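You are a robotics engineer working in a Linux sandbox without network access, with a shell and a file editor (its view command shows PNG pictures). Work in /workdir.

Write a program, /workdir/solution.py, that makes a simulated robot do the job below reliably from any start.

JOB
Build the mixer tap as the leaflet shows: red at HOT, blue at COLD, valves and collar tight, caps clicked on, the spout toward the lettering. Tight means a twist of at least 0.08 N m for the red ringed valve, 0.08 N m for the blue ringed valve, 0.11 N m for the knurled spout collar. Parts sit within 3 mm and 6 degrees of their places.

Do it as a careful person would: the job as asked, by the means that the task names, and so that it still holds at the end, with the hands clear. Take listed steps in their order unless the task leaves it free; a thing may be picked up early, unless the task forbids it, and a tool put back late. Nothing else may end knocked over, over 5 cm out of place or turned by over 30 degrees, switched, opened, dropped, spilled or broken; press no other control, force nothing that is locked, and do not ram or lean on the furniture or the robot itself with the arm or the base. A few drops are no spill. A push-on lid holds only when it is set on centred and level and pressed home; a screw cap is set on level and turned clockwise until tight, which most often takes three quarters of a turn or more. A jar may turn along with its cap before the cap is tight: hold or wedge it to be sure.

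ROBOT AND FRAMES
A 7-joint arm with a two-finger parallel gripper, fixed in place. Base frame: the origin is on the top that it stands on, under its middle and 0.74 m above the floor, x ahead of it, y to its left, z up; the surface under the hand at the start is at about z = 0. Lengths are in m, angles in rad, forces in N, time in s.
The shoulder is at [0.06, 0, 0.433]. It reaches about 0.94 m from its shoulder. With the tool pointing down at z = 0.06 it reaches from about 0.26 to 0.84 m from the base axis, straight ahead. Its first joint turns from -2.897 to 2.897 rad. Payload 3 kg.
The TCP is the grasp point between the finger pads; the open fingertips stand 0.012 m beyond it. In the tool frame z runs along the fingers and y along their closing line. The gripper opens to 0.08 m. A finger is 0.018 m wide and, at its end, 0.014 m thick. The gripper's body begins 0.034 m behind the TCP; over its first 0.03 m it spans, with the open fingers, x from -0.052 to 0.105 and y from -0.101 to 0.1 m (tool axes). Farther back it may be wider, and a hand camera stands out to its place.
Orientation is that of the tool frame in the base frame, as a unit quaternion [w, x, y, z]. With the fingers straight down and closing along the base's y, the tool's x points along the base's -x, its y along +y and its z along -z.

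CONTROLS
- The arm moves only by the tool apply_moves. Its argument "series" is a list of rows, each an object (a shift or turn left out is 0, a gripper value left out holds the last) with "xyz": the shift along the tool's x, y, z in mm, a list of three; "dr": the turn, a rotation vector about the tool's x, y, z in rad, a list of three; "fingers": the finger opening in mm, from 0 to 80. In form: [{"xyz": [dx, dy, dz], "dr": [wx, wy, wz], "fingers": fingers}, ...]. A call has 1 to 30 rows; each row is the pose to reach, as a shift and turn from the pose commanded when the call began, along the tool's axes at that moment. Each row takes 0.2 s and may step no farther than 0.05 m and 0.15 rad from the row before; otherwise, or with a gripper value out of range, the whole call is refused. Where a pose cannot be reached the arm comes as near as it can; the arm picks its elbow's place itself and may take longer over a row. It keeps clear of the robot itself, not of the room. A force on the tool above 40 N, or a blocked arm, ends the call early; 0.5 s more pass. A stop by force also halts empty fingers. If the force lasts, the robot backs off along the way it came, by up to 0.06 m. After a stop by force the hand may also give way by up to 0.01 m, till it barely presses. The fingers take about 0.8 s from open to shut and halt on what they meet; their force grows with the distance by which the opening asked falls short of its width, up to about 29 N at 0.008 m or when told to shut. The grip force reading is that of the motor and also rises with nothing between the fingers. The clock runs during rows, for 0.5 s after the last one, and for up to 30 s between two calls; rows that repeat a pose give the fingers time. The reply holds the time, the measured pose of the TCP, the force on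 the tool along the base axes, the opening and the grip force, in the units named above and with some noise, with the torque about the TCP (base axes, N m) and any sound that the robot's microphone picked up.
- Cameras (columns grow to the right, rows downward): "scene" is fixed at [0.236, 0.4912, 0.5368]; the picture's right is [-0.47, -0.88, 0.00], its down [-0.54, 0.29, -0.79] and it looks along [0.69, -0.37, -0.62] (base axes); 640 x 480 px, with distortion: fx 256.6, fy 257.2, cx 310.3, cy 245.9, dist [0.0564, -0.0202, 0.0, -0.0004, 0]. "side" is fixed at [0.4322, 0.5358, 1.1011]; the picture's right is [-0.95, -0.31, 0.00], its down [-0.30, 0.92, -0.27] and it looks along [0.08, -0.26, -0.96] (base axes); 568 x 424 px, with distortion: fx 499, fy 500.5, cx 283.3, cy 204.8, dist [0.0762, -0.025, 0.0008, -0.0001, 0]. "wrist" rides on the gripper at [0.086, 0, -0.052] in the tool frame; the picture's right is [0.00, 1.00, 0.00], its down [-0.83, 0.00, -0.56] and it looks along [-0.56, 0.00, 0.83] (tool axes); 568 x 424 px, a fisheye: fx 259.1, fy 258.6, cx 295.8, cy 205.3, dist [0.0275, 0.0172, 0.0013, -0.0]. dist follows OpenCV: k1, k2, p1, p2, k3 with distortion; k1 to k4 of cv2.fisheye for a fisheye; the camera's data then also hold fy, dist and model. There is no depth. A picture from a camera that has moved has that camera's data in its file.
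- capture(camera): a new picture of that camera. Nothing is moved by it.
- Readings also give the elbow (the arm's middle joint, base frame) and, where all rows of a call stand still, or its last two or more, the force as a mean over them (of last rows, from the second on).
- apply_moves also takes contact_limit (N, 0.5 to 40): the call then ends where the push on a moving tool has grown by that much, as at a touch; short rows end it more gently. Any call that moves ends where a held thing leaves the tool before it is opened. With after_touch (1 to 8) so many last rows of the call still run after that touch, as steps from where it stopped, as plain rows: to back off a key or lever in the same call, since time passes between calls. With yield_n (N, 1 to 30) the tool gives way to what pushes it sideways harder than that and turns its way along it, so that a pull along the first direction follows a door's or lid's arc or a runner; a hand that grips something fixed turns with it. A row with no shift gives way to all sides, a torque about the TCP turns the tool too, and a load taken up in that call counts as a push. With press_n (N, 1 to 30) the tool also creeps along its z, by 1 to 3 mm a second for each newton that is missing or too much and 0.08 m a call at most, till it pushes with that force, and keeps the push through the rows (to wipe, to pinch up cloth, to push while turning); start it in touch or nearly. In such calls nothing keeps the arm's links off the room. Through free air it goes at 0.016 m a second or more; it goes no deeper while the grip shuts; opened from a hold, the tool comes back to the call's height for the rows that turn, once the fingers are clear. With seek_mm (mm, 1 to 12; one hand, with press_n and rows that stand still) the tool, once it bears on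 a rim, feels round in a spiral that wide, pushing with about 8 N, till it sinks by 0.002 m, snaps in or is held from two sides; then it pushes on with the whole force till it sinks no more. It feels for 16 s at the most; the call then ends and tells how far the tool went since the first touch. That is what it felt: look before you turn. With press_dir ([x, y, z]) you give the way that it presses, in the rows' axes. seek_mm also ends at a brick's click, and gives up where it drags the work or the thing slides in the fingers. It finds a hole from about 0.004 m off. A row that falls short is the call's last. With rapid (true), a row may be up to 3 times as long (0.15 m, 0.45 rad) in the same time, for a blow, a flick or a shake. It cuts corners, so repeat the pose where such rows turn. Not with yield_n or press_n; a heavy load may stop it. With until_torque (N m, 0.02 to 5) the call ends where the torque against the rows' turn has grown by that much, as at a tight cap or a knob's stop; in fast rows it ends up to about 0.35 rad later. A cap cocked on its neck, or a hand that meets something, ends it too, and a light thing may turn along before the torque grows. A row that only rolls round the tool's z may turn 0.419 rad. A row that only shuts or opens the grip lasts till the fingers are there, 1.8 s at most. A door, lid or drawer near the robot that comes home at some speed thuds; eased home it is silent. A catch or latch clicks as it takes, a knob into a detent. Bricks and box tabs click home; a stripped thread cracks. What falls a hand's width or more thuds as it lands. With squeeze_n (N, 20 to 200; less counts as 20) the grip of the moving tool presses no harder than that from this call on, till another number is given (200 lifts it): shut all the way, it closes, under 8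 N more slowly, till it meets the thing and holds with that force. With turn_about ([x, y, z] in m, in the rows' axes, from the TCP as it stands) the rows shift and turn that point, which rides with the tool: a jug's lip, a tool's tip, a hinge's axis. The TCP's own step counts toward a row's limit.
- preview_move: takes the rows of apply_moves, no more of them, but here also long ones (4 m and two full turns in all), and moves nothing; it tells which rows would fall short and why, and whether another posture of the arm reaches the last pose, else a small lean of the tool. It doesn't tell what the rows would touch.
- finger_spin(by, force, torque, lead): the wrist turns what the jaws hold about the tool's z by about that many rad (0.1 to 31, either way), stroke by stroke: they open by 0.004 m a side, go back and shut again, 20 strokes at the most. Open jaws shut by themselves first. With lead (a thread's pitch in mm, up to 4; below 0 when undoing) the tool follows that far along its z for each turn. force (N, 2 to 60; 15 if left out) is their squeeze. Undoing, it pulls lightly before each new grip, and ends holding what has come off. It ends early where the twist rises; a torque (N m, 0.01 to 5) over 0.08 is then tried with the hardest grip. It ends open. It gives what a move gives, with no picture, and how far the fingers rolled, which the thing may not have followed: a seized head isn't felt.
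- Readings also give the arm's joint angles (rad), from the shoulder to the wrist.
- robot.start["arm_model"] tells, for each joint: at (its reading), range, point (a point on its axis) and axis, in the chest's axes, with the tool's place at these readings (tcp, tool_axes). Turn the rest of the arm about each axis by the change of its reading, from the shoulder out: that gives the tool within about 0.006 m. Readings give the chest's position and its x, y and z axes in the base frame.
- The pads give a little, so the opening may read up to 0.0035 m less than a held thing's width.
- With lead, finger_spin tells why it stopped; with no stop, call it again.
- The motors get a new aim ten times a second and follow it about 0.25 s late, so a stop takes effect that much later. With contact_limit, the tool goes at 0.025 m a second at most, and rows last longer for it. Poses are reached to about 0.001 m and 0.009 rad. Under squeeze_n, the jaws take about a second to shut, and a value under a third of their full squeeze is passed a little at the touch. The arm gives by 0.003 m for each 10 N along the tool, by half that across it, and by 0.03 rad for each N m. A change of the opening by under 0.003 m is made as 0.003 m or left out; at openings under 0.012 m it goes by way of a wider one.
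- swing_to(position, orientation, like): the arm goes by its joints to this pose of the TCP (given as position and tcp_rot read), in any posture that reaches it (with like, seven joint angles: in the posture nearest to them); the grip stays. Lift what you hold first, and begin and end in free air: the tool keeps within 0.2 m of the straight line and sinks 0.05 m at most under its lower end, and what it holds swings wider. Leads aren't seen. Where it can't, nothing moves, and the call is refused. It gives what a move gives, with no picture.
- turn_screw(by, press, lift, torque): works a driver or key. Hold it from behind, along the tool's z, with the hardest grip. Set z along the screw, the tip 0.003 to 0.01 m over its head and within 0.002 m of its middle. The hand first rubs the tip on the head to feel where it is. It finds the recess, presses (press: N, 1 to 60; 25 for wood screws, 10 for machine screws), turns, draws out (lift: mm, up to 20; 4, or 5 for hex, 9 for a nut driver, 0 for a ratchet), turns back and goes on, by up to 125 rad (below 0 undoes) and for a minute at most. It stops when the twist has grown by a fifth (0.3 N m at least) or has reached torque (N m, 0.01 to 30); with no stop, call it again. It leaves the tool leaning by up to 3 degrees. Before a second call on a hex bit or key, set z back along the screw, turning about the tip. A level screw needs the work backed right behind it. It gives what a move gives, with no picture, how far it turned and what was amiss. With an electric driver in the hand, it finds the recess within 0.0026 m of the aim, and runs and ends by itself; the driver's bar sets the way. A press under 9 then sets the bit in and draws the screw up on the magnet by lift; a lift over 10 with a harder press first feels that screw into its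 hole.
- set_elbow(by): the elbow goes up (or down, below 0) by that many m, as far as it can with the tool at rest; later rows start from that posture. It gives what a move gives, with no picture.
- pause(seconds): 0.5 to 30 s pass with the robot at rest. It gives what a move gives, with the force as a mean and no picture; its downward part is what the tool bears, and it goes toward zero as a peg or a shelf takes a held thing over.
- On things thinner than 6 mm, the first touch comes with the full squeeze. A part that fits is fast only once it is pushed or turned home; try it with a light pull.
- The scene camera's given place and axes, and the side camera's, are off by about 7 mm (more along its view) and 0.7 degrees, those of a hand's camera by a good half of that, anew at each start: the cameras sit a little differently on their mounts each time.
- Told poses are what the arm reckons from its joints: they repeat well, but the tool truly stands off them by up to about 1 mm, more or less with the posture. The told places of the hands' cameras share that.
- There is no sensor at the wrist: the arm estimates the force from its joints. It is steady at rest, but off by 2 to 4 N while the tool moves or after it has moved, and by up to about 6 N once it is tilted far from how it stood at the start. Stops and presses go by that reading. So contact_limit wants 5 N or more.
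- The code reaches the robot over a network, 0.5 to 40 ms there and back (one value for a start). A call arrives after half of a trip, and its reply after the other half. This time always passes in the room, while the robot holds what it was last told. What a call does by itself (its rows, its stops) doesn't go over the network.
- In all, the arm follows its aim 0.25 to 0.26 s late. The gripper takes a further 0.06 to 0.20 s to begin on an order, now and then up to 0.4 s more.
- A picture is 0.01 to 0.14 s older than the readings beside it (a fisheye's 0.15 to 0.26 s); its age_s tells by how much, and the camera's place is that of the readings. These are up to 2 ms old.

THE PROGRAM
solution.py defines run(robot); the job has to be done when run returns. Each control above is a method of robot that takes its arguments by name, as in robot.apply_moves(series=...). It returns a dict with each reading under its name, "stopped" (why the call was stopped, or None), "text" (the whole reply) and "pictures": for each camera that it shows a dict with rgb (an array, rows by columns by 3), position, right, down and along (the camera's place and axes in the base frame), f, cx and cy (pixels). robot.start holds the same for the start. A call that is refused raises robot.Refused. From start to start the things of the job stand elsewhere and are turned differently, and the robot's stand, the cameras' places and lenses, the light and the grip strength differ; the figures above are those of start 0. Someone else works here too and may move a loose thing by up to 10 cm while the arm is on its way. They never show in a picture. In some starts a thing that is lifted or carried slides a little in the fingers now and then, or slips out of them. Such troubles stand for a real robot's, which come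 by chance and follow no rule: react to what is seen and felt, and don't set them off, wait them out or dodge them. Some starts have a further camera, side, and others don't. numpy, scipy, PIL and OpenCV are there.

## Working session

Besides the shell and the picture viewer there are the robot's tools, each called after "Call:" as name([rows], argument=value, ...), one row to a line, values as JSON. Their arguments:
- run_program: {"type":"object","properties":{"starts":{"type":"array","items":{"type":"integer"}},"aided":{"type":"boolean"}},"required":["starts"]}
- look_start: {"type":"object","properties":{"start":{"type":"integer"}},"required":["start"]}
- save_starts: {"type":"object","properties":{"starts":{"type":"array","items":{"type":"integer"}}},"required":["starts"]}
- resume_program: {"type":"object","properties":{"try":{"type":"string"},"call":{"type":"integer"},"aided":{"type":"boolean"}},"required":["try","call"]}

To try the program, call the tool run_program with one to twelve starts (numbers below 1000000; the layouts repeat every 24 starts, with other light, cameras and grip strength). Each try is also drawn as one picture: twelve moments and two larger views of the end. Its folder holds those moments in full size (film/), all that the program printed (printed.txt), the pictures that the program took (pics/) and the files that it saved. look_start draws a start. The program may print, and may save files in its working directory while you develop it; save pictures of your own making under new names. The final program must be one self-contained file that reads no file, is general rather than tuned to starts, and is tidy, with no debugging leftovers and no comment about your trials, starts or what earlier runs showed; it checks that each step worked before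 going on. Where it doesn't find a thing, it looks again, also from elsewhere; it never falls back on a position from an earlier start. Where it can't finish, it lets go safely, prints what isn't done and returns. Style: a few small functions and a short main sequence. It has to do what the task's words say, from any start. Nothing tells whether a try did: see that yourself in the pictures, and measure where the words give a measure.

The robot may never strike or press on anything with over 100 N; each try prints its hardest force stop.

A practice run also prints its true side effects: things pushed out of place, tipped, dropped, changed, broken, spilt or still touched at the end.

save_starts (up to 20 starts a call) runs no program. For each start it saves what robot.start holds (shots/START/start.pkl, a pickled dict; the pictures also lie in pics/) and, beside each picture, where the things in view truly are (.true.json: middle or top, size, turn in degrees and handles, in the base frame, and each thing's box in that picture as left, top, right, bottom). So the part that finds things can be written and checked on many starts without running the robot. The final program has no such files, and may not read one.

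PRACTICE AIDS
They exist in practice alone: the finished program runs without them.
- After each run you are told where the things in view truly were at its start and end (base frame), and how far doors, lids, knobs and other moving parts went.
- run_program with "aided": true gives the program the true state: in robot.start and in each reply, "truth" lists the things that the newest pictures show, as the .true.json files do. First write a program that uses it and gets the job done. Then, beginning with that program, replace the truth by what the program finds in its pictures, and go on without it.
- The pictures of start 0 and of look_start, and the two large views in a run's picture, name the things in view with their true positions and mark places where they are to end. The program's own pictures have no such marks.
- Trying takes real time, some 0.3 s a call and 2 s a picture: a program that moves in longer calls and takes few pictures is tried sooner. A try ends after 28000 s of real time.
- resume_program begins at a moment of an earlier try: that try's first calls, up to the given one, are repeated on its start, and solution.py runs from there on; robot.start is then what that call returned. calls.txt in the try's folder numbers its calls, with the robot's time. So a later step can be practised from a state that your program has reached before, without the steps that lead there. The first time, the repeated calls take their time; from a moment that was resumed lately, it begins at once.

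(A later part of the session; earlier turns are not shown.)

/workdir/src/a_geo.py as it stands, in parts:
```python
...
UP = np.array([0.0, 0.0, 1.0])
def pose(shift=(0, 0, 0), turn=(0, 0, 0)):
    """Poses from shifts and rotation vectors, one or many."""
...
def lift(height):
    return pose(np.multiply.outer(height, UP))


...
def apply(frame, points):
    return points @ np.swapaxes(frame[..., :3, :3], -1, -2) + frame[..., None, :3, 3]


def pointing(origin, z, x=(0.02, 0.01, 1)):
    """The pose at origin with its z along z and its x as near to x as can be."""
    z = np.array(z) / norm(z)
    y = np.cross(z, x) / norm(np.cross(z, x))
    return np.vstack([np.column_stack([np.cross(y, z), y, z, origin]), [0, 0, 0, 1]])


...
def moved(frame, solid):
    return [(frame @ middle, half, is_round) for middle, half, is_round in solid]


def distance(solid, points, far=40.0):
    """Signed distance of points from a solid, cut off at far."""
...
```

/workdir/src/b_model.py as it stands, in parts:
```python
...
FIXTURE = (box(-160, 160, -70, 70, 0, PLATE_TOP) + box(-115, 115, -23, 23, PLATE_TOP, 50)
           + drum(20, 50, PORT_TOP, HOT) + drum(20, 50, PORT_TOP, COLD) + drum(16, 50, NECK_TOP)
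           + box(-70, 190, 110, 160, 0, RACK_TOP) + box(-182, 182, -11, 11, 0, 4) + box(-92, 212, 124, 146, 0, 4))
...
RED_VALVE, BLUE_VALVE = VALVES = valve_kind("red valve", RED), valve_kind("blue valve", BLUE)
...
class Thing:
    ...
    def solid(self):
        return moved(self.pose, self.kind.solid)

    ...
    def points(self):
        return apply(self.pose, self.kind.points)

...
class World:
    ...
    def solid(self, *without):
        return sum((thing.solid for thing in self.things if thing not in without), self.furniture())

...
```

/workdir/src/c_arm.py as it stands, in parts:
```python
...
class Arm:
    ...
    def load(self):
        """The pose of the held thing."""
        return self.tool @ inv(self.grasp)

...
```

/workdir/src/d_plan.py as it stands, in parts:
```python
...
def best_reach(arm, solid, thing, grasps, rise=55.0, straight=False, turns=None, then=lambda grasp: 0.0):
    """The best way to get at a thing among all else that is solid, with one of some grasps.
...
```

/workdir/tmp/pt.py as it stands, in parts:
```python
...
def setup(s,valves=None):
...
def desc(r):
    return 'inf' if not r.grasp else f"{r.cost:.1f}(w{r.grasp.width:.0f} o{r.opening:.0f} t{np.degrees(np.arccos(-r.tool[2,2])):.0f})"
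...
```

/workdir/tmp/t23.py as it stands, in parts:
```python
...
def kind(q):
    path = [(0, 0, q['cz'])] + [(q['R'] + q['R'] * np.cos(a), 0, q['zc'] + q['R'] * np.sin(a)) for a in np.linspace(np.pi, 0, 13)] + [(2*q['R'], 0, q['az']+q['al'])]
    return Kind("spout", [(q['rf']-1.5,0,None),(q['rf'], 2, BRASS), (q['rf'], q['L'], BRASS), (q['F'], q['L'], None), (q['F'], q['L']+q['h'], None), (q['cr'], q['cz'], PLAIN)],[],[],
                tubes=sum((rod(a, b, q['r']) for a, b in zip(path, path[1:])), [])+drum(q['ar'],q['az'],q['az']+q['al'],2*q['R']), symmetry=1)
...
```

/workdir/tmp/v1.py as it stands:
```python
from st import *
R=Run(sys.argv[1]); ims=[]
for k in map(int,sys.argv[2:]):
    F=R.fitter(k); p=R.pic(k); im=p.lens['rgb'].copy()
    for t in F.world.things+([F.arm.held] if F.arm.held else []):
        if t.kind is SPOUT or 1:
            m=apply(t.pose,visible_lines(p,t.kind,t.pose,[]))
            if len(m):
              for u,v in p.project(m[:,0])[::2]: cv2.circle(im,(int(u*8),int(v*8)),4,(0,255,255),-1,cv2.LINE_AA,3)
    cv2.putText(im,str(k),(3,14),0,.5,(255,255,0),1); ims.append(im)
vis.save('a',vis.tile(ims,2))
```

Call:
run_program(starts=[107,108,109,110,111,112,113,114,115,116,117,118], aided=true)

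```text
start 107: the program ran to its end; ended at 947 s after 481 calls; force stops 1, the hardest at 44 N; side effects: none; picture: runs/046_start107/film.png
truly, at the start (base frame, m): valve shroud middle [0.16, 0.534, 0.012], turned 166.0 degrees; cross handle middle [0.343, 0.631, 0.009], turned 57.0 degrees; valve shroud middle [0.163, 0.376, 0.012], turned -138.0 degrees; cross handle middle [0.186, 0.102, 0.009], turned 134.0 degrees; spout bush middle [0.276, 0.749, 0.02], turned 54.0 degrees; swan neck spout middle [0.455, 0.084, 0.106], turned 0.0 degrees; red ringed valve middle [0.507, 0.331, 0.011], turned -150.0 degrees; red handle cap middle [0.303, 0.531, 0.007], turned 13.0 degrees; blue ringed valve middle [0.501, 0.292, 0.011], turned -159.0 degrees; blue handle cap middle [0.3, 0.069, 0.007], turned -29.0 degrees; knurled spout collar middle [0.245, -0.033, 0.014], turned 137.0 degrees
truly, at the end (base frame, m): valve shroud middle [0.32, 0.39, 0.086], turned 120.0 degrees; cross handle middle [0.321, 0.39, 0.107], turned 90.0 degrees; valve shroud middle [0.32, 0.21, 0.086], turned -123.0 degrees; cross handle middle [0.32, 0.21, 0.107], turned -179.0 degrees; spout bush middle [0.32, 0.3, 0.071], turned 100.0 degrees; swan neck spout middle [0.26, 0.301, 0.163], turned -90.0 degrees; red ringed valve middle [0.32, 0.39, 0.089], turned -5.0 degrees; red handle cap middle [0.32, 0.39, 0.123], turned -16.0 degrees; blue ringed valve middle [0.32, 0.21, 0.089], turned 168.0 degrees; blue handle cap middle [0.32, 0.21, 0.123], turned 1.0 degrees; knurled spout collar middle [0.32, 0.3, 0.082], turned -148.0 degrees
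Trying again: the hand met something
The tap is built. | cpu 86

start 108: the program ran to its end; ended at 1041 s after 543 calls; force stops 1, the hardest at 40 N; side effects: none; picture: runs/046_start108/film.png
truly, at the start (base frame, m): valve shroud middle [0.25, 0.021, 0.012], turned -132.0 degrees; cross handle middle [0.236, -0.064, 0.009], turned -167.0 degrees; valve shroud middle [0.704, 0.296, 0.012], turned 167.0 degrees; cross handle middle [0.621, 0.036, 0.009], turned -92.0 degrees; spout bush middle [0.248, 0.274, 0.02], turned 164.0 degrees; swan neck spout middle [0.566, 0.305, 0.106], turned 90.0 degrees; red ringed valve middle [0.355, 0.262, 0.011], turned 112.0 degrees; red handle cap middle [0.15, 0.232, 0.007], turned -156.0 degrees; blue ringed valve middle [0.394, 0.261, 0.035], turned 99.0 degrees; blue handle cap middle [0.63, 0.127, 0.007], turned -35.0 degrees; knurled spout collar middle [0.748, 0.091, 0.014], turned -140.0 degrees; leaflet middle [0.277, 0.51, 0.133], turned 1.0 degrees
truly, at the end (base frame, m): valve shroud middle [0.26, 0.17, 0.086], turned -103.0 degrees; cross handle middle [0.26, 0.17, 0.107], turned -88.0 degrees; valve shroud middle [0.439, 0.17, 0.086], turned -119.0 degrees; cross handle middle [0.44, 0.17, 0.107], turned -89.0 degrees; spout bush middle [0.35, 0.17, 0.07], turned 123.0 degrees; swan neck spout middle [0.352, 0.11, 0.163], turned 2.0 degrees; red ringed valve middle [0.26, 0.17, 0.089], turned -14.0 degrees; red handle cap middle [0.26, 0.17, 0.123], turned 160.0 degrees; blue ringed valve middle [0.44, 0.17, 0.089], turned 46.0 degrees; blue handle cap middle [0.44, 0.17, 0.123], turned -63.0 degrees; knurled spout collar middle [0.35, 0.17, 0.082], turned -49.0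 degrees
Trying again: the hand met something
Trying again: the blue cap is not where it was
The tap is built. | cpu 103

start 109: the program ran to its end; ended at 1309 s after 662 calls; force stops 1, the hardest at 40 N; side effects: none; picture: runs/046_start109/film.png
truly, at the start (base frame, m): valve shroud middle [0.424, 0.312, 0.012], turned -42.0 degrees; cross handle middle [0.712, 0.217, 0.009], turned 8.0 degrees; valve shroud middle [0.361, 0.14, 0.012], turned 141.0 degrees; cross handle middle [0.261, 0.073, 0.009], turned -9.0 degrees; spout bush middle [0.628, 0.293, 0.02], turned 74.0 degrees; swan neck spout middle [0.452, -0.192, 0.106], turned -45.0 degrees; red ringed valve middle [0.657, -0.083, 0.011], turned -149.0 degrees; red handle cap middle [0.698, 0.041, 0.007], turned -179.0 degrees; blue ringed valve middle [0.602, -0.122, 0.011], turned 111.0 degrees; blue handle cap middle [0.38, -0.155, 0.007], turned -165.0 degrees; knurled spout collar middle [0.278, -0.139, 0.014], turned 61.0 degrees; leaflet middle [0.776, -0.149, 0.133], turned -132.0 degrees
truly, at the end (base frame, m): valve shroud middle [0.573, 0.121, 0.086], turned -114.0 degrees; cross handle middle [0.573, 0.12, 0.107], turned 45.0 degrees; valve shroud middle [0.446, -0.007, 0.086], turned 68.0 degrees; cross handle middle [0.445, -0.007, 0.107], turned -45.0 degrees; spout bush middle [0.509, 0.056, 0.07], turned -61.0 degrees; swan neck spout middle [0.466, 0.099, 0.163], turned -135.0 degrees; red ringed valve middle [0.573, 0.12, 0.089], turned -29.0 degrees; red handle cap middle [0.573, 0.12, 0.123], turned -150.0 degrees; blue ringed valve middle [0.445, -0.007, 0.089], turned -122.0 degrees; blue handle cap middle [0.445, -0.007, 0.123],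 turned -134.0 degrees; knurled spout collar middle [0.509, 0.057, 0.082], turned 93.0 degrees
Trying again: the shroud slipped out of the fingers
Trying again: the handle slipped out of the fingers
Trying again: the bush slipped out of the fingers
The tap is built. | cpu 200

start 110: the program ran to its end; ended at 965 s after 510 calls; force stops 0; side effects: none; picture: runs/046_start110/film.png
truly, at the start (base frame, m): valve shroud middle [0.323, 0.242, 0.012], turned 112.0 degrees; cross handle middle [0.084, 0.324, 0.009], turned 13.0 degrees; valve shroud middle [0.44, 0.314, 0.012], turned -21.0 degrees; cross handle middle [0.537, 0.676, 0.009], turned -151.0 degrees; spout bush middle [0.411, 0.375, 0.02], turned -160.0 degrees; swan neck spout middle [0.397, 0.687, 0.106], turned 135.0 degrees; red ringed valve middle [0.246, 0.468, 0.011], turned 129.0 degrees; red handle cap middle [0.254, 0.222, 0.007], turned 161.0 degrees; blue ringed valve middle [0.285, 0.639, 0.011], turned 128.0 degrees; blue handle cap middle [0.474, 0.622, 0.007], turned 160.0 degrees; knurled spout collar middle [0.649, 0.497, 0.014], turned -38.0 degrees
truly, at the end (base frame, m): valve shroud middle [0.276, 0.375, 0.086], turned 97.0 degrees; cross handle middle [0.276, 0.375, 0.107], turned -45.0 degrees; valve shroud middle [0.404, 0.503, 0.086], turned 13.0 degrees; cross handle middle [0.404, 0.502, 0.107], turned -135.0 degrees; spout bush middle [0.339, 0.439, 0.07], turned -131.0 degrees; swan neck spout middle [0.382, 0.395, 0.163], turned 45.0 degrees; red ringed valve middle [0.276, 0.375, 0.089], turned 44.0 degrees; red handle cap middle [0.276, 0.375, 0.123], turned 176.0 degrees; blue ringed valve middle [0.403, 0.502, 0.089], turned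 -106.0 degrees; blue handle cap middle [0.403, 0.502, 0.123], turned -170.0 degrees; knurled spout collar middle [0.34, 0.438, 0.082], turned -9.0 degrees
Trying again: the fingers did not get round the shroud
The tap is built. | cpu 96

start 111: the program ran to its end; ended at 851 s after 453 calls; force stops 0; side effects: none; picture: runs/046_start111/film.png
truly, at the start (base frame, m): valve shroud middle [0.748, 0.239, 0.012], turned -135.0 degrees; cross handle middle [0.487, 0.427, 0.009], turned -123.0 degrees; valve shroud middle [0.252, 0.224, 0.012], turned 168.0 degrees; cross handle middle [0.346, 0.324, 0.009], turned 153.0 degrees; spout bush middle [0.748, 0.315, 0.02], turned -79.0 degrees; swan neck spout middle [0.487, -0.015, 0.106], turned -45.0 degrees; red ringed valve middle [0.679, 0.116, 0.011], turned -37.0 degrees; red handle cap middle [0.811, 0.361, 0.007], turned 22.0 degrees; blue ringed valve middle [0.619, 0.117, 0.051], turned -135.0 degrees; blue handle cap middle [0.349, 0.092, 0.007], turned 36.0 degrees; knurled spout collar middle [0.349, 0.021, 0.014], turned -140.0 degrees
truly, at the end (base frame, m): valve shroud middle [0.608, 0.297, 0.086], turned -151.0 degrees; cross handle middle [0.608, 0.297, 0.107], turned -135.0 degrees; valve shroud middle [0.481, 0.17, 0.086], turned 138.0 degrees; cross handle middle [0.481, 0.17, 0.107], turned 133.0 degrees; spout bush middle [0.545, 0.233, 0.07], turned -125.0 degrees; swan neck spout middle [0.501, 0.275, 0.163], turned -134.0 degrees; red ringed valve middle [0.608, 0.297, 0.089], turned 16.0 degrees; red handle cap middle [0.608, 0.297, 0.123], turned 20.0 degrees; blue ringed valve middle [0.481, 0.17, 0.089], turned -149.0 degrees; blue handle cap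 middle [0.481, 0.17, 0.123], turned 36.0 degrees; knurled spout collar middle [0.544, 0.233, 0.082], turned -101.0 degrees
The tap is built. | cpu 86

start 112: the program ran to its end; ended at 969 s after 509 calls; force stops 0; side effects: none; picture: runs/046_start112/film.png
truly, at the start (base frame, m): valve shroud middle [0.223, 0.404, 0.012], turned -21.0 degrees; cross handle middle [0.179, 0.239, 0.009], turned 44.0 degrees; valve shroud middle [0.667, 0.052, 0.012], turned 69.0 degrees; cross handle middle [0.451, 0.113, 0.009], turned 42.0 degrees; spout bush middle [0.313, 0.173, 0.02], turned -40.0 degrees; swan neck spout middle [0.666, 0.405, 0.106], turned 90.0 degrees; red ringed valve middle [0.409, 0.45, 0.011], turned -106.0 degrees; red handle cap middle [0.234, 0.346, 0.007], turned -77.0 degrees; blue ringed valve middle [0.501, 0.486, 0.011], turned -52.0 degrees; blue handle cap middle [0.691, 0.34, 0.007], turned -37.0 degrees; knurled spout collar middle [0.843, 0.251, 0.014], turned 88.0 degrees; leaflet middle [0.275, 0.602, 0.133], turned 3.0 degrees
truly, at the end (base frame, m): valve shroud middle [0.36, 0.27, 0.086], turned -21.0 degrees; cross handle middle [0.36, 0.27, 0.107], turned 0.0 degrees; valve shroud middle [0.54, 0.27, 0.086], turned 125.0 degrees; cross handle middle [0.54, 0.27, 0.107], turned 91.0 degrees; spout bush middle [0.45, 0.27, 0.071], turned -76.0 degrees; swan neck spout middle [0.45, 0.21, 0.163], turned 0.0 degrees; red ringed valve middle [0.36, 0.27, 0.089], turned 5.0 degrees; red handle cap middle [0.36, 0.27, 0.123], turned -77.0 degrees; blue ringed valve middle [0.54, 0.27, 0.089], turned -121.0 degrees; blue handle cap middle [0.54, 0.27, 0.123], turned -7.0 degrees; knurled spout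 collar middle [0.45, 0.27, 0.082], turned 43.0 degrees
Trying again: the shroud slipped out of the fingers
The tap is built. | cpu 94

start 113: the program ran to its end; ended at 883 s after 457 calls; force stops 0; side effects: none; picture: runs/046_start113/film.png
truly, at the start (base frame, m): valve shroud middle [0.254, 0.256, 0.012], turned 134.0 degrees; cross handle middle [0.36, 0.143, 0.009], turned 103.0 degrees; valve shroud middle [0.582, 0.126, 0.012], turned 143.0 degrees; cross handle middle [0.501, 0.156, 0.009], turned -72.0 degrees; spout bush middle [0.123, 0.39, 0.02], turned -53.0 degrees; swan neck spout middle [0.716, 0.455, 0.106], turned 90.0 degrees; red ringed valve middle [0.46, 0.455, 0.051], turned 0.0 degrees; red handle cap middle [0.21, 0.4, 0.007], turned -170.0 degrees; blue ringed valve middle [0.536, 0.552, 0.011], turned -176.0 degrees; blue handle cap middle [0.736, 0.299, 0.007], turned 54.0 degrees; knurled spout collar middle [0.815, 0.148, 0.014], turned -175.0 degrees
truly, at the end (base frame, m): valve shroud middle [0.411, 0.32, 0.086], turned 134.0 degrees; cross handle middle [0.41, 0.32, 0.107], turned 90.0 degrees; valve shroud middle [0.591, 0.32, 0.086], turned 157.0 degrees; cross handle middle [0.59, 0.32, 0.107], turned -90.0 degrees; spout bush middle [0.5, 0.321, 0.07], turned -90.0 degrees; swan neck spout middle [0.5, 0.259, 0.162], turned 0.0 degrees; red ringed valve middle [0.41, 0.32, 0.089], turned 47.0 degrees; red handle cap middle [0.41, 0.32, 0.123], turned 127.0 degrees; blue ringed valve middle [0.59, 0.32, 0.089], turned 173.0 degrees; blue handle cap middle [0.59, 0.32, 0.123], turned 40.0 degrees; knurled spout collar middle [0.5, 0.32, 0.082], turned -85.0 degrees
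The tap is built. | cpu 70

start 114: the program ran to its end; ended at 645 s after 316 calls; force stops 3, the hardest at 40 N; side effects: none; picture: runs/046_start114/film.png
truly, at the start (base frame, m): valve shroud middle [0.22, 0.729, 0.012], turned 143.0 degrees; cross handle middle [0.083, 0.789, 0.009], turned -78.0 degrees; valve shroud middle [0.34, 0.067, 0.012], turned 124.0 degrees; cross handle middle [0.129, 0.516, 0.009], turned -53.0 degrees; spout bush middle [0.42, 0.662, 0.02], turned 167.0 degrees; swan neck spout middle [0.455, 0.284, 0.106], turned 0.0 degrees; red ringed valve middle [0.403, 0.51, 0.011], turned 179.0 degrees; red handle cap middle [0.373, 0.751, 0.007], turned -94.0 degrees; blue ringed valve middle [0.418, 0.474, 0.026], turned -71.0 degrees; blue handle cap middle [0.407, 0.259, 0.007], turned -113.0 degrees; knurled spout collar middle [0.286, 0.218, 0.014], turned 30.0 degrees
truly, at the end (base frame, m): valve shroud middle [0.22, 0.729, 0.012], turned 143.0 degrees; cross handle middle [0.083, 0.789, 0.009], turned -78.0 degrees; valve shroud middle [0.34, 0.067, 0.012], turned 124.0 degrees; cross handle middle [0.125, 0.518, 0.009], turned -50.0 degrees; spout bush middle [0.42, 0.662, 0.02], turned 167.0 degrees; swan neck spout middle [0.455, 0.284, 0.106], turned 0.0 degrees; red ringed valve middle [0.32, 0.59, 0.089], turned 60.0 degrees; red handle cap middle [0.373, 0.751, 0.007], turned -94.0 degrees; blue ringed valve middle [0.418, 0.475, 0.026], turned -71.0 degrees; blue handle cap middle [0.407, 0.259, 0.007], turned -113.0 degrees; knurled spout collar middle [0.286, 0.218, 0.014], turned 30.0 degrees; leaflet middle [0.646, 0.66, 0.133], turned -89.0 degrees
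Trying again: there is no room to grip the blue valve
Trying again: there is no room to grip the blue valve
Trying again: there is no room to grip the blue valve
Stopped: there is no room to grip the blue valve. Not done: blue valve at COLD, shroud at HOT, shroud at COLD, handle at HOT, handle at COLD, red cap at HOT, blue cap at COLD, bush, collar, spout | cpu 140

start 115: the program ran to its end; ended at 920 s after 499 calls; force stops 0; side effects: none; picture: runs/046_start115/film.png
truly, at the start (base frame, m): valve shroud middle [0.43, 0.733, 0.012], turned -120.0 degrees; cross handle middle [0.242, 0.672, 0.009], turned -32.0 degrees; valve shroud middle [0.185, 0.388, 0.012], turned 127.0 degrees; cross handle middle [0.227, 0.078, 0.009], turned -3.0 degrees; spout bush middle [0.171, 0.536, 0.02], turned -33.0 degrees; swan neck spout middle [0.455, 0.184, 0.106], turned 0.0 degrees; red ringed valve middle [0.406, 0.4, 0.011], turned 3.0 degrees; red handle cap middle [0.397, 0.673, 0.007], turned -137.0 degrees; blue ringed valve middle [0.503, 0.31, 0.011], turned 162.0 degrees; blue handle cap middle [0.285, 0.156, 0.007], turned 8.0 degrees; knurled spout collar middle [0.363, -0.048, 0.014], turned 107.0 degrees
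truly, at the end (base frame, m): valve shroud middle [0.32, 0.49, 0.086], turned 105.0 degrees; cross handle middle [0.321, 0.49, 0.107], turned 0.0 degrees; valve shroud middle [0.32, 0.31, 0.086], turned 112.0 degrees; cross handle middle [0.32, 0.31, 0.107], turned 0.0 degrees; spout bush middle [0.321, 0.4, 0.071], turned -62.0 degrees; swan neck spout middle [0.259, 0.401, 0.163], turned -90.0 degrees; red ringed valve middle [0.32, 0.49, 0.089], turned 29.0 degrees; red handle cap middle [0.32, 0.49, 0.123], turned 163.0 degrees; blue ringed valve middle [0.32, 0.31, 0.089], turned 30.0 degrees; blue handle cap middle [0.32, 0.31, 0.123], turned 23.0 degrees; knurled spout collar middle [0.32, 0.4, 0.082], turned 138.0 degrees
The tap is built. | cpu 75

start 116: the program ran to its end; ended at 922 s after 489 calls; force stops 0; side effects: none; picture: runs/046_start116/film.png
truly, at the start (base frame, m): valve shroud middle [0.15, 0.422, 0.012], turned -51.0 degrees; cross handle middle [0.25, 0.144, 0.009], turned 133.0 degrees; valve shroud middle [0.671, 0.15, 0.012], turned -162.0 degrees; cross handle middle [0.447, 0.074, 0.009], turned 72.0 degrees; spout bush middle [0.351, 0.223, 0.02], turned -114.0 degrees; swan neck spout middle [0.616, 0.455, 0.106], turned 90.0 degrees; red ringed valve middle [0.36, 0.404, 0.011], turned 87.0 degrees; red handle cap middle [0.057, 0.35, 0.007], turned 85.0 degrees; blue ringed valve middle [0.426, 0.414, 0.011], turned -92.0 degrees; blue handle cap middle [0.652, 0.308, 0.007], turned -159.0 degrees; knurled spout collar middle [0.74, 0.291, 0.014], turned 98.0 degrees; leaflet middle [0.385, 0.614, 0.133], turned -6.0 degrees
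truly, at the end (base frame, m): valve shroud middle [0.31, 0.32, 0.086], turned -111.0 degrees; cross handle middle [0.31, 0.32, 0.107], turned 180.0 degrees; valve shroud middle [0.49, 0.32, 0.086], turned -147.0 degrees; cross handle middle [0.49, 0.321, 0.107], turned 90.0 degrees; spout bush middle [0.4, 0.321, 0.07], turned -150.0 degrees; swan neck spout middle [0.399, 0.259, 0.162], turned -1.0 degrees; red ringed valve middle [0.31, 0.32, 0.089], turned 30.0 degrees; red handle cap middle [0.31, 0.32, 0.123], turned 69.0 degrees; blue ringed valve middle [0.49, 0.32, 0.089], turned -106.0 degrees; blue handle cap middle [0.49, 0.32, 0.123], turned -130.0 degrees; knurled spout collar middle [0.4, 0.32, 0.082], turned 157.0 degrees; leaflet middle [0.385, 0.614, 0.133], turned -6.0 degrees
The tap is built. | cpu 77

start 117: the program ran to its end; ended at 909 s after 487 calls; force stops 0; side effects: none; picture: runs/046_start117/film.png
truly, at the start (base frame, m): valve shroud middle [0.831, 0.299, 0.012], turned 106.0 degrees; cross handle middle [0.616, 0.377, 0.009], turned 33.0 degrees; valve shroud middle [0.522, 0.345, 0.012], turned 44.0 degrees; cross handle middle [0.373, -0.151, 0.009], turned -28.0 degrees; spout bush middle [0.786, 0.254, 0.02], turned 79.0 degrees; swan neck spout middle [0.522, -0.05, 0.106], turned -45.0 degrees; red ringed valve middle [0.74, 0.103, 0.011], turned 134.0 degrees; red handle cap middle [0.758, 0.199, 0.007], turned 108.0 degrees; blue ringed valve middle [0.609, 0.107, 0.011], turned 135.0 degrees; blue handle cap middle [0.445, 0.035, 0.007], turned -12.0 degrees; knurled spout collar middle [0.246, 0.215, 0.014], turned 144.0 degrees
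truly, at the end (base frame, m): valve shroud middle [0.644, 0.262, 0.086], turned 92.0 degrees; cross handle middle [0.644, 0.262, 0.107], turned 47.0 degrees; valve shroud middle [0.516, 0.135, 0.086], turned 30.0 degrees; cross handle middle [0.517, 0.135, 0.107], turned 44.0 degrees; spout bush middle [0.58, 0.198, 0.07], turned 20.0 degrees; swan neck spout middle [0.536, 0.24, 0.163], turned -134.0 degrees; red ringed valve middle [0.643, 0.262, 0.089], turned 15.0 degrees; red handle cap middle [0.643, 0.262, 0.123], turned 124.0 degrees; blue ringed valve middle [0.516, 0.134, 0.089], turned -89.0 degrees; blue handle cap middle [0.516, 0.134, 0.123], turned 3.0 degrees; knurled spout collar middle [0.58, 0.198, 0.082], turned 114.0 degrees
The tap is built. | cpu 78

start 118: the program ran to its end; ended at 1002 s after 515 calls; force stops 1, the hardest at 40 N; side effects: none; picture: runs/046_start118/film.png
truly, at the start (base frame, m): valve shroud middle [0.654, 0.334, 0.012], turned 117.0 degrees; cross handle middle [0.756, 0.134, 0.009], turned -47.0 degrees; valve shroud middle [0.444, 0.136, 0.012], turned -159.0 degrees; cross handle middle [0.295, -0.012, 0.009], turned 5.0 degrees; spout bush middle [0.52, 0.264, 0.02], turned 157.0 degrees; swan neck spout middle [0.487, -0.156, 0.106], turned -45.0 degrees; red ringed valve middle [0.63, 0.051, 0.011], turned -63.0 degrees; red handle cap middle [0.678, 0.271, 0.007], turned 39.0 degrees; blue ringed valve middle [0.638, -0.068, 0.011], turned 128.0 degrees; blue handle cap middle [0.454, -0.09, 0.007], turned 78.0 degrees; knurled spout collar middle [0.364, -0.119, 0.014], turned -8.0 degrees
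truly, at the end (base frame, m): valve shroud middle [0.609, 0.156, 0.086], turned 87.0 degrees; cross handle middle [0.608, 0.156, 0.107], turned -45.0 degrees; valve shroud middle [0.481, 0.029, 0.086], turned -70.0 degrees; cross handle middle [0.481, 0.029, 0.107], turned 43.0 degrees; spout bush middle [0.545, 0.092, 0.071], turned 129.0 degrees; swan neck spout middle [0.501, 0.134, 0.163], turned -135.0 degrees; red ringed valve middle [0.608, 0.156, 0.089], turned 18.0 degrees; red handle cap middle [0.608, 0.156, 0.123], turned 9.0 degrees; blue ringed valve middle [0.481, 0.028, 0.089], turned -30.0 degrees; blue handle cap middle [0.481, 0.028, 0.123], turned 78.0 degrees; knurled spout collar middle [0.544, 0.092, 0.082], turned 37.0 degrees
Trying again: the hand met something
Trying again: the blue valve slipped out of the fingers
The tap is built. | cpu 108
```

```bash
cd /workdir/tmp; python3 dig.py 046 | cut -c1-520; sed 's/DBG //' ../runs/046_start114/log.txt | sed -n '14,75p' | cut -c1-130; grep -h "DBG spin" ../runs/046_start11[0-3]/log.txt | awk '{print $4,$5,($6=="None"?$7:$16)}' | tr '\n' ';'
```

```text
## 046_start107 
 >red valve at HOT 76: [12]event call 50 95.6 None force on the tool passed its limit at 44 N [520. 319. 30.]; [12]! hand met something; 
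 >shroud at HOT 468: [40]miss -0.3,0.4,4.3 t0; 
 >spout 884: [92]end [('spout', 4, -90.0, 57)];
## 046_start108 
 >red valve at HOT 187: [20]event call 84 221.7 None force on the tool passed its limit at 40 N [353. 257. 34.]; [20]! hand met something; 
 >red valve at HOT 224: [21]found red valve 0.23 [351. 259. 10.] 0; 
 >handle at HOT 559: [53]miss -0.0,-0.0,22.2 t32; 
 >blue cap at COLD 636: [65]refit 0.0; [65]! blue cap is not where it was; 
 >red cap at HOT 648: [67]refit 0.0; [67]slid [-10.3 9.5 0.5] [-70.7 70.7 0. ]; [68]found red cap 0.0 [ 79. 302. 8.] 0; [74]height -2.0 0.79; 
 >blue cap at COLD 717: [75]found blue cap 0.0 [630. 127. 8.] 0; 
 >bush 769: [86]miss -0.1,0.4,28.7 t10; [88]miss 0.0,-0.2,30.5 t11; [88]seek [-0.4 -0.9 0.8] ; 
 >spout 950: [104]swivel -28.8 [; [107]end [('spout', 4, 2.0, 57)];
## 046_start109 
 >blue valve at COLD 209: [19]event call 85 229.3 None force on the tool passed its limit at 40 N [ 602. -115. 34.]; [19]! hand met something; 
 >blue valve at COLD 232: [20]found blue valve 0.0 [ 594. -124. 10.] 0; 
 >shroud at HOT 439: [36]event call 182 466.5 thud held thing left the tool; the commanded pose is now the measured on [515. 213. 188.]; [36]! shroud slipped out of the fingers; 
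 >shroud at COLD 469: [37]found shroud 0.02 [361. 139. 16.] 0; 
 >handle at HOT 730: [70]event call 338 746.3 None held thing left the tool [711. 218. 76.]; [70]! handle slipped out of the fingers; 
 >bush 967: [106]event call 506 987.3 None held thing left the tool [628. 294. 188.]; [106]! bush slipped out of the fingers; 
 >bush 990: [114]now bush 1 is shroud 1 0.74; [115]now shroud 1 is bush 1 0.79; 
 >spout 1253: [139]end [('spout', 4, -135.0, 57)];
## 046_start110 
 >shroud at COLD 477: [41]grip shroud 0.0 40 ; [41]! fingers did not get round the shroud; 
 >shroud at COLD 499: [42]found shroud 0.0 [440. 314. 16.] 0; 
 >spout 916: [95]end [('spout', 5, 45.0, 56)];
## 046_start111 
 >red cap at HOT 540: [60]refit 0.0; 
 >bush 615: [70]miss 0.8,0.5,4.3 t1; [71]hand 0.7 [-8.4 0.3 6.4] [-0. 0. -0.]; 
 >spout 790: [86]end [('spout', 4, -134.0, 57)];
## 046_start112 
 >shroud at COLD 444: [40]event call 198 464.5 None held thing left the tool [668. 53. 77.]; [40]! shroud slipped out of the fingers; 
 >bush 721: [82]miss 0.1,-0.1,30.1 t11; [84]miss -0.3,0.0,30.6 t10; [84]seek [-0.5 -1. 0.4] ; 
 >spout 917: [100]end [('spout', 4, 0.0, 57)];
## 046_start113 
 >spout 802: [84]swivel -28.5 [; [87]end [('spout', 5, 0.0, 56)];
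## 046_start114 
 >blue valve at COLD 70: [11]!re is no room to grip the blue valve; 
 >red valve at HOT 78: [14]event call 55 103.9 None force on the tool passed its limit at 40 N [402. 521. 33.]; [14]! hand met something; 
 >blue valve at COLD 106: [16]!re is no room to grip the blue valve; 
 >red valve at HOT 127: [20]event call 85 160.1 None force on the tool passed its limit at 40 N [404. 536. 33.]; [20]! hand met something; [20]event call 86 160.9 None force on the tool passed its limit at 40 N [404. 536. 33.]; 
 >blue valve at COLD 162: [22]!re is no room to grip the blue valve; 
 >red valve at HOT 185: [26]event call 116 218.8 None held thing left the tool; the commanded pose is now the measured on [159. 431. 138.]; [26]! red valve slipped out of the fingers; 
 >blue valve at COLD 221: [28]!re is no room to grip the blue valve; 
 >blue valve at COLD 432: [45]!re is no room to grip the blue valve; 
 >blue valve at COLD 448: [47]!re is no room to grip the blue valve; 
 >blue valve at COLD 465: [49]!re is no room to grip the blue valve; 
 >blue valve at COLD 481: [58]!re is no room to grip the blue valve; 
 >blue valve at COLD 543: [60]!re is no room to grip the blue valve; 
 >blue valve at COLD 559: [62]!re is no room to grip the blue valve; 
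 >blue valve at COLD 574: [71]!re is no room to grip the blue valve; 
 >blue valve at COLD 630: [73]Stopped: there is no room to grip the blue valve. Not done: blue valve at COLD, shroud at HOT, shroud at COLD, handle at HOT, hand; [73]end [('spout', 1, 0.0, 4), ('valve', 55, -71.0, -7)];
## 046_start115 
 >bush 653: [73]miss -0.1,-0.3,29.2 t1; [75]miss -0.5,-0.5,11.1 t1; [75]seek [ 0.2 -1.6 0.4] ; [76]hand 0.62 [-7.9 0.2 5.7] [-0.2 -0.1 -0. ]; 
 >spout 863: [94]end [('spout', 5, -90.0, 57)];
## 046_start116 
 >bush 659: [74]miss 0.5,0.4,29.5 t1; [76]miss 0.2,-0.6,28.9 t1; [76]seek [ 0.5 -2. 0. ] ; 
 >spout 844: [92]swivel -1.9 [-; [95]end [('spout', 5, -1.0, 56)];
## 046_start117 
 >red valve at HOT 77: [15]now collar 0 is shroud 0 0.68; 
 >bush 661: [72]miss -0.3,1.1,30.5 t1; [74]miss -0.2,-0.1,30.5 t1; [74]seek [ 0.6 -1.3 0.5] ; 
 >spout 849: [90]end [('spout', 4, -134.0, 57)];
## 046_start118 
 >red valve at HOT 71: [12]event call 46 95.3 None force on the tool passed its limit at 40 N [657. 76. 34.]; [12]! hand met something; 
 >blue valve at COLD 98: [14]event call 62 121.0 None held thing left the tool [637. -68. 74.]; [14]! blue valve slipped out of the fingers; 
 >blue valve at COLD 317: [38]hand 0.3 [-0.1 -0.1 -0.2] [ 0.1 0.1 -0.2]; 
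 >spout 941: [97]end [('spout', 4, -135.0, 57)];
plan inf inf
Trying again: there is no room to grip the blue valve
== red valve at HOT 78.2
[12]found red valve 0.56 [403. 501.  10.] 0
plan inf inf
[13]slide plan 5.0
elbow 94 52
[14]refit red valve 0.53 [-0.3 -0.1  0. ]
event apply_moves call 55 103.9 None stopped in row 6: the force on the tool passed its limit at 40 N (the readings are from af [4
Trying again: the hand met something
== blue valve at COLD 106.9
[15]gone red valve [402. 501.  10.] 0.0
new red valve [404. 519.  10.] 0.57
[16]found blue valve 0.65 [414. 468.  21.] 1
plan inf inf
Trying again: there is no room to grip the blue valve
== red valve at HOT 127.0
[17]new blue valve [413. 468.  22.] 0.59
[18]found red valve 0.61 [404. 519.  10.] 0
plan inf inf
[19]slide plan 3.9
[20]refit red valve 0.56 [-0.5 -0.2  0. ]
event apply_moves call 85 160.1 None stopped in row 6: the force on the tool passed its limit at 40 N (the readings are from af [4
Trying again: the hand met something
event apply_moves call 86 160.9 None stopped in row 1: the force on the tool passed its limit at 40 N (the readings are from af [4
== blue valve at COLD 162.6
[21]gone red valve [403. 518.  10.] 0.0
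new red valve [405. 532.  10.] 0.59
[22]found blue valve 0.64 [414. 468.  21.] 1
plan inf inf
Trying again: there is no room to grip the blue valve
== red valve at HOT 185.7
[23][24]found red valve 0.58 [404. 532.  10.] 0
plan inf 4.5
[25]refit red valve 0.47 [ 0.3 -0.3  0. ]
grip red valve 36.9 38.2 cost 4.5 tilt 0 [ 0.7  1.   0.2  1.7 -0.5  0.5 -1.8]
[26]hand 0.53 [0.1 0.9 0.2] [ 0.5  0.  -0. ]
event apply_moves call 116 218.8 None stopped in row 14: the held thing left the tool; the commanded pose is now the measured on [
Trying again: the red valve slipped out of the fingers
== blue valve at COLD 221.8
[27][28]found blue valve 0.65 [414. 468.  20.] 1
plan inf inf
Trying again: there is no room to grip the blue valve
== red valve at HOT 242.2
[29][30][31][32][33][34][35]new red valve [185. 508.  10.] 0.41
[36]elbow 115 48
[37]found red valve 0.64 [186. 508.  10.] 0
plan 2.3 0.1
[38]refit red valve 0.7 [0.2 0.5 0. ]
grip red valve 23.1 24 cost 2.3 tilt 12 [ 1.5  0.9 -0.2  2.2 -0.1 -0.1  0.7]
[39]hand 0.64 [ 0.7  0.4 -0. ] [-0.1  0.8 -0.2]
[40]hand 0.66 [0.5 0.1 0.7] [0.  0.2 0.2]
aim [ 0.  -0.2  0.8]
foot [-0.2 -0.6 -0.5] tilt 77 [ 1.6  1.3 -0.3  1.1 -0.9  1.5 -0.7]
[41]hand 0.65 [-0.   0.2  0.4] [-0.   0.7 -0.1]
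[42]aim [ 0.1  0.1 -0.3]
spin 1.5 10.996 5 None 56.4 [ 1.2  0.8 -0.1  1.8  0.1  0.5  0.9]
spin 1.5 7.959 5 the twist at the wrist rose to the torque asked for 53.6 [ 1.   0.8  0.2  1.8 -0.2  0.6  0.3]
[43]aim [0.2 0.1 0.3]
height -0.5 0.68
== blue valve at COLD 432.4
[44][45]found blue valve 0.63 [414. 468.  21.] 1
10.996 5 56.3;7.679 5 for;10.996 5 56.4;8.657 6 for;10.996 5 69.9;8.081 5 for;10.996 5 57.3;8.325 5 for;10.996 5 56.1;7.679 5 for;10.996 5 70.7;7.906 5 for;10.996 5 56.6;8.447 6 for;10.996 5 56.2;8.221 5 for;10.996 5 70.9;7.365 6 for;10.996 5 55.3;8.081 6 for;10.996 5 57.2;7.976 5 for;10.996 5 70.0;7.191 5 for;
```

```bash
cd /workdir/tmp; python3 v1.py 046_start114 44 45 14 20
```

```text
(no output)
```

View /workdir/tmp/a.png

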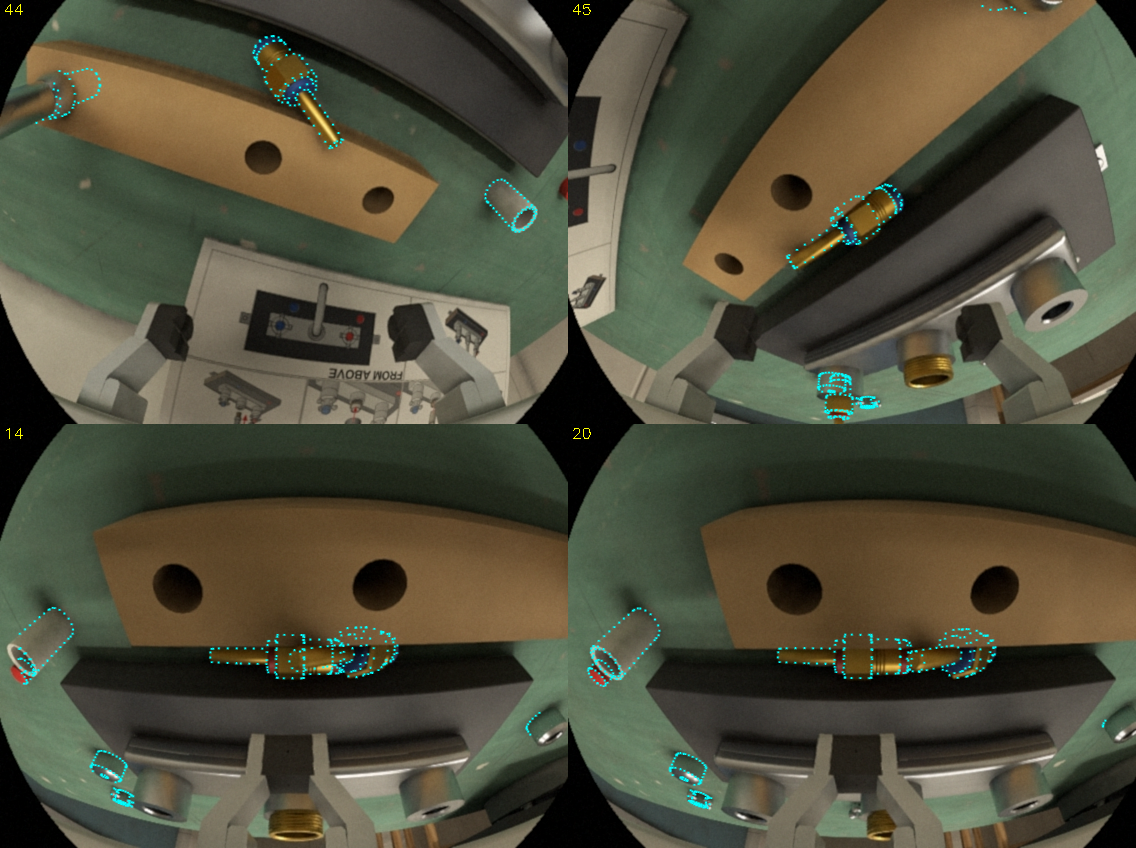

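```bash
cd /workdir/tmp; cat pt.py; ls ../shots | tr '\n' ' '; ls ../shots/18 ../shots/18/pics; python3 - <<'E'
from st import *
import collections
D=collections.defaultdict(dict)
for d in sorted(glob.glob('/workdir/runs/0[2-4]*/log.pkl')):
    s=int(d.split('start')[1].split('/')[0])
    if s in D[s%24]: continue
    try: L=pickle.load(open(d,'rb'))
    except: continue
    T={}
    for l in L[:11]:
        for t in l.get('truth') or []:
            if 'ringed' in t['name']: T.setdefault(t['name'][0],(np.round(1000*np.array(t['centre'])).astype(int).tolist(),t['tilt'],int(t['yaw'])))
    if T: D[s%24][s]=T
for l in (18,12,6,4):
    for s,T in D[l].items(): print(l,s,T.get('r'),T.get('b'))
E
```

```text
from vt import *
LAY=pickle.load(open('/workdir/tmp/layouts.pkl','rb')); KIND={k.name:k for k in NAMES.values()}
def setup(s,valves=None):
    arm=Arm(types.SimpleNamespace(start=pickle.load(open(f'/workdir/shots/{s}/start.pkl','rb'))))
    w=World(); w.tap,w.leaflet,T=LAY[s]
    if w.leaflet is None: w.leaflet=w.tap@pose((-71,244,0))
    w.things=[Thing(KIND[n],p) for n,p in T if valves is None or 'valve' not in n]
    if valves is not None: w.things+=[Thing(KIND[n],w.tap@inv(LAY[valves][0])@p) for n,p in LAY[valves][2] if 'valve' in n]
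    for t in w.things:
        if t.kind in VALVES and abs(t.pose[2,2])<.1: t.pose[2,3]=10.5
    return arm,w
def desc(r):
    return 'inf' if not r.grasp else f"{r.cost:.1f}(w{r.grasp.width:.0f} o{r.opening:.0f} t{np.degrees(np.arccos(-r.tool[2,2])):.0f})"
if __name__=='__main__':
  for s in map(int,sys.argv[1:]):
    arm,w=setup(s); out=[]; t0=time.time(); V=[w.loose(k)[0] for k in VALVES]
    for t in V:
        out.append(f"{t.kind.name[0]}: {desc(best_reach(arm,w.solid(t),t,t.kind.grasps))} {desc(best_reach(arm,w.solid(t),t,t.kind.holds))} alone {desc(best_reach(arm,w.solid(*V),t,t.kind.holds))}")
    for t in w.things:
        if t not in V:
            r=best_reach(arm,w.solid(t,*V),t,t.kind.grasps)
            if r.cost>4: out.append(f"{t.kind.name} {desc(r)}")
    print(s,round(time.time()-t0),' | '.join(out))
0 1 10 11 12 13 14 15 16 17 18 19 2 20 21 22 23 3 4 5 6 7 8 9 ../shots/18:
pics
start.pkl

../shots/18/pics:
000_scene.json
000_scene.png
000_scene.true.json
000_side.json
000_side.png
000_side.true.json
000_wrist.json
000_wrist.png
000_wrist.true.json
18 90 ([404, 510, 11], 90, 179) ([418, 474, 26], 55, -71)
18 210 ([403, 510, 11], 90, 179) ([418, 474, 26], 55, -71)
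18 114 ([403, 510, 11], 90, 179) ([418, 474, 26], 55, -71)
12 60 ([355, 262, 11], 90, 112) ([394, 261, 35], 0, 99)
12 84 ([355, 262, 11], 90, 112) ([394, 261, 35], 0, 99)
12 204 ([355, 262, 11], 90, 112) ([394, 261, 35], 0, 99)
12 108 ([355, 262, 11], 90, 112) ([394, 261, 35], 0, 99)
6 6 ([646, 116, 11], 90, 81) ([545, 37, 11], 90, -63)
6 78 ([646, 116, 11], 90, 81) ([545, 37, 11], 90, -63)
6 102 ([646, 116, 11], 90, 81) ([545, 37, 11], 90, -63)
4 52 ([520, 407, 11], 90, 117) ([698, 402, 11], 90, -115)
4 76 ([520, 407, 11], 90, 117) ([698, 402, 11], 90, -115)
4 100 ([520, 407, 11], 90, 117) ([698, 402, 11], 90, -115)
```

```bash
cd /workdir/tmp; sed 's/DBG //' ../runs/042_start90/log.txt | grep -A9 "== blue valve" | cut -c1-110 | head -24; cat > t32.py <<'E'
from pt import *
def leaners(w,rng,n):
    """valves with one end on the table and the stem or the barrel on an edge of the plate or the rack"""
    out=[]; K=BLUE_VALVE; fx=moved(w.tap,FIXTURE)
    while len(out)<n:
        x,y,yaw=rng.uniform(-100,130),rng.choice([rng.uniform(78,102),rng.uniform(170,215)],p=[.7,.3]),rng.uniform(0,2*np.pi)
        for up in np.arange(0,1.0,0.02):
            p=w.tap@pose((x,y,0),yaw*UP)@pointing((0,0,0),(np.cos(up),0,np.sin(up)),UP)
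            P=apply(p,K.points); p=lift(-P[:,2].min())@p; P=apply(p,K.points); d=distance(fx,P)
            if d.min()>0:
                if up>0.3 and K.points[d.argmin(),2]>42 and K.points[d.argmin(),2]<66 and distance(w.solid(),P).min()>0: out.append(Thing(K,p))
                break
    return out
if __name__=='__main__':
  rng=np.random.default_rng(1); res=[]
  for s in range(0,24,2):
    arm,w=setup(s); w.things=[t for t in w.things if t.kind not in VALVES]; row=[]
    for t in leaners(w,rng,4):
        r=best_reach(arm,w.solid(),t,t.kind.holds); res.append(r.cost); l=inv(w.tap)@t.pose
        row.append(f"({l[0,3]:.0f},{l[1,3]:.0f},{np.degrees(np.arctan2(l[1,2],l[0,2])):.0f},{np.degrees(np.arcsin(l[2,2])):.0f}) {desc(r)}")
    print(s,' '.join(row))
  res=np.array(res); print('inf',np.isinf(res).sum(),'>12',(res>12).sum(),'of',len(res))
E
python3 t32.py
```

```text
== blue valve at COLD 254.7
[26]gone blue valve [415. 471.  16.] 0.24
new blue valve [415. 471.  10.] 0.51
found blue valve 0.24 [415. 471.  16.] 1
[27][28]found blue valve 0.57 [415. 471.  10.] 0
plan inf 5.6
elbow 103 50
[29]refit blue valve 0.44 [-0.1  0.1  0. ]
grip blue valve 38.1 69 cost 5.6 tilt 0 [ 0.7  0.9  0.2  1.9 -0.4  0.4 -1.8]
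Trying again: the fingers did not get round the blue valve
== blue valve at COLD 291.1
[30]gone blue valve [416. 471.  10.] 0.0
new blue valve [417. 485.  10.] 0.55
found blue valve 0.0 [416. 471.  10.] 0
[31][32]found blue valve 0.58 [417. 485.  10.] 0
plan inf 6.5
slide plan 2.5
[33]refit blue valve 0.43 [-0.3  0.3  0. ]
slid [-7.2 -7.1  0. ] [-8.5 -8.6  0. ]
[34][35]found blue valve 0.62 [409. 478.  10.] 0
0 (19,198,-139,31) inf (-37,199,-59,39) 3.8(w24 o40 t12) (-28,214,-75,31) 1.8(w24 o40 t7) (39,79,56,44) 5.7(w24 o40 t13)
2 (-11,78,149,30) inf (124,82,33,34) inf (-36,191,-129,42) 5.6(w8 o24 t12) (64,204,-100,39) 1.8(w24 o40 t19)
4 (85,198,-40,30) inf (-28,84,31,36) inf (46,87,26,34) inf (-14,194,-39,33) inf
6 (125,87,157,31) inf (64,99,-27,21) inf (55,208,-58,31) 2.5(w24 o40 t11) (67,202,-88,39) 0.6(w24 o40 t19)
8 (-91,96,-151,25) inf (-27,193,-79,45) 2.0(w24 o40 t13) (127,100,-142,28) inf (97,195,-113,44) 3.5(w24 o40 t13)
10 (-3,94,-23,23) inf (8,102,-33,23) inf (-6,194,-53,39) 3.8(w24 o40 t23) (15,92,-19,21) inf
12 (99,193,-112,45) 2.4(w24 o40 t28) (103,197,-129,37) 5.4(w24 o40 t24) (69,81,32,32) inf (66,80,122,45) 7.5(w8 o24 t28)
14 (95,85,145,40) 10.0(w8 o24 t2) (126,203,-79,39) 3.2(w24 o40 t19) (0,192,-41,37) 6.0(w24 o33 t24) (39,198,-80,42) 0.8(w24 o40 t26)
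16 (40,196,-64,41) 1.1(w24 o40 t33) (15,211,-89,33) 0.6(w24 o40 t13) (24,101,-134,31) 11.6(w8 o24 t7) (48,199,-133,32) 4.3(w24 o40 t14)
18 (-45,197,-114,40) 2.2(w24 o40 t12) (16,100,-43,31) inf (36,78,78,48) 1.9(w24 o40 t15) (103,195,-97,45) 1.9(w24 o40 t13)
20 (-63,78,67,45) 4.8(w24 o33 t7) (5,192,-64,45) 8.1(w8 o24 t7) (-9,81,145,36) inf (-17,86,157,30) inf
22 (-92,101,66,34) 4.8(w18 o34 t4) (-6,83,39,40) 9.9(w8 o24 t2) (-0,79,64,45) 3.4(w24 o40 t13) (92,196,-49,37) inf
inf 19 >12 19 of 48
```

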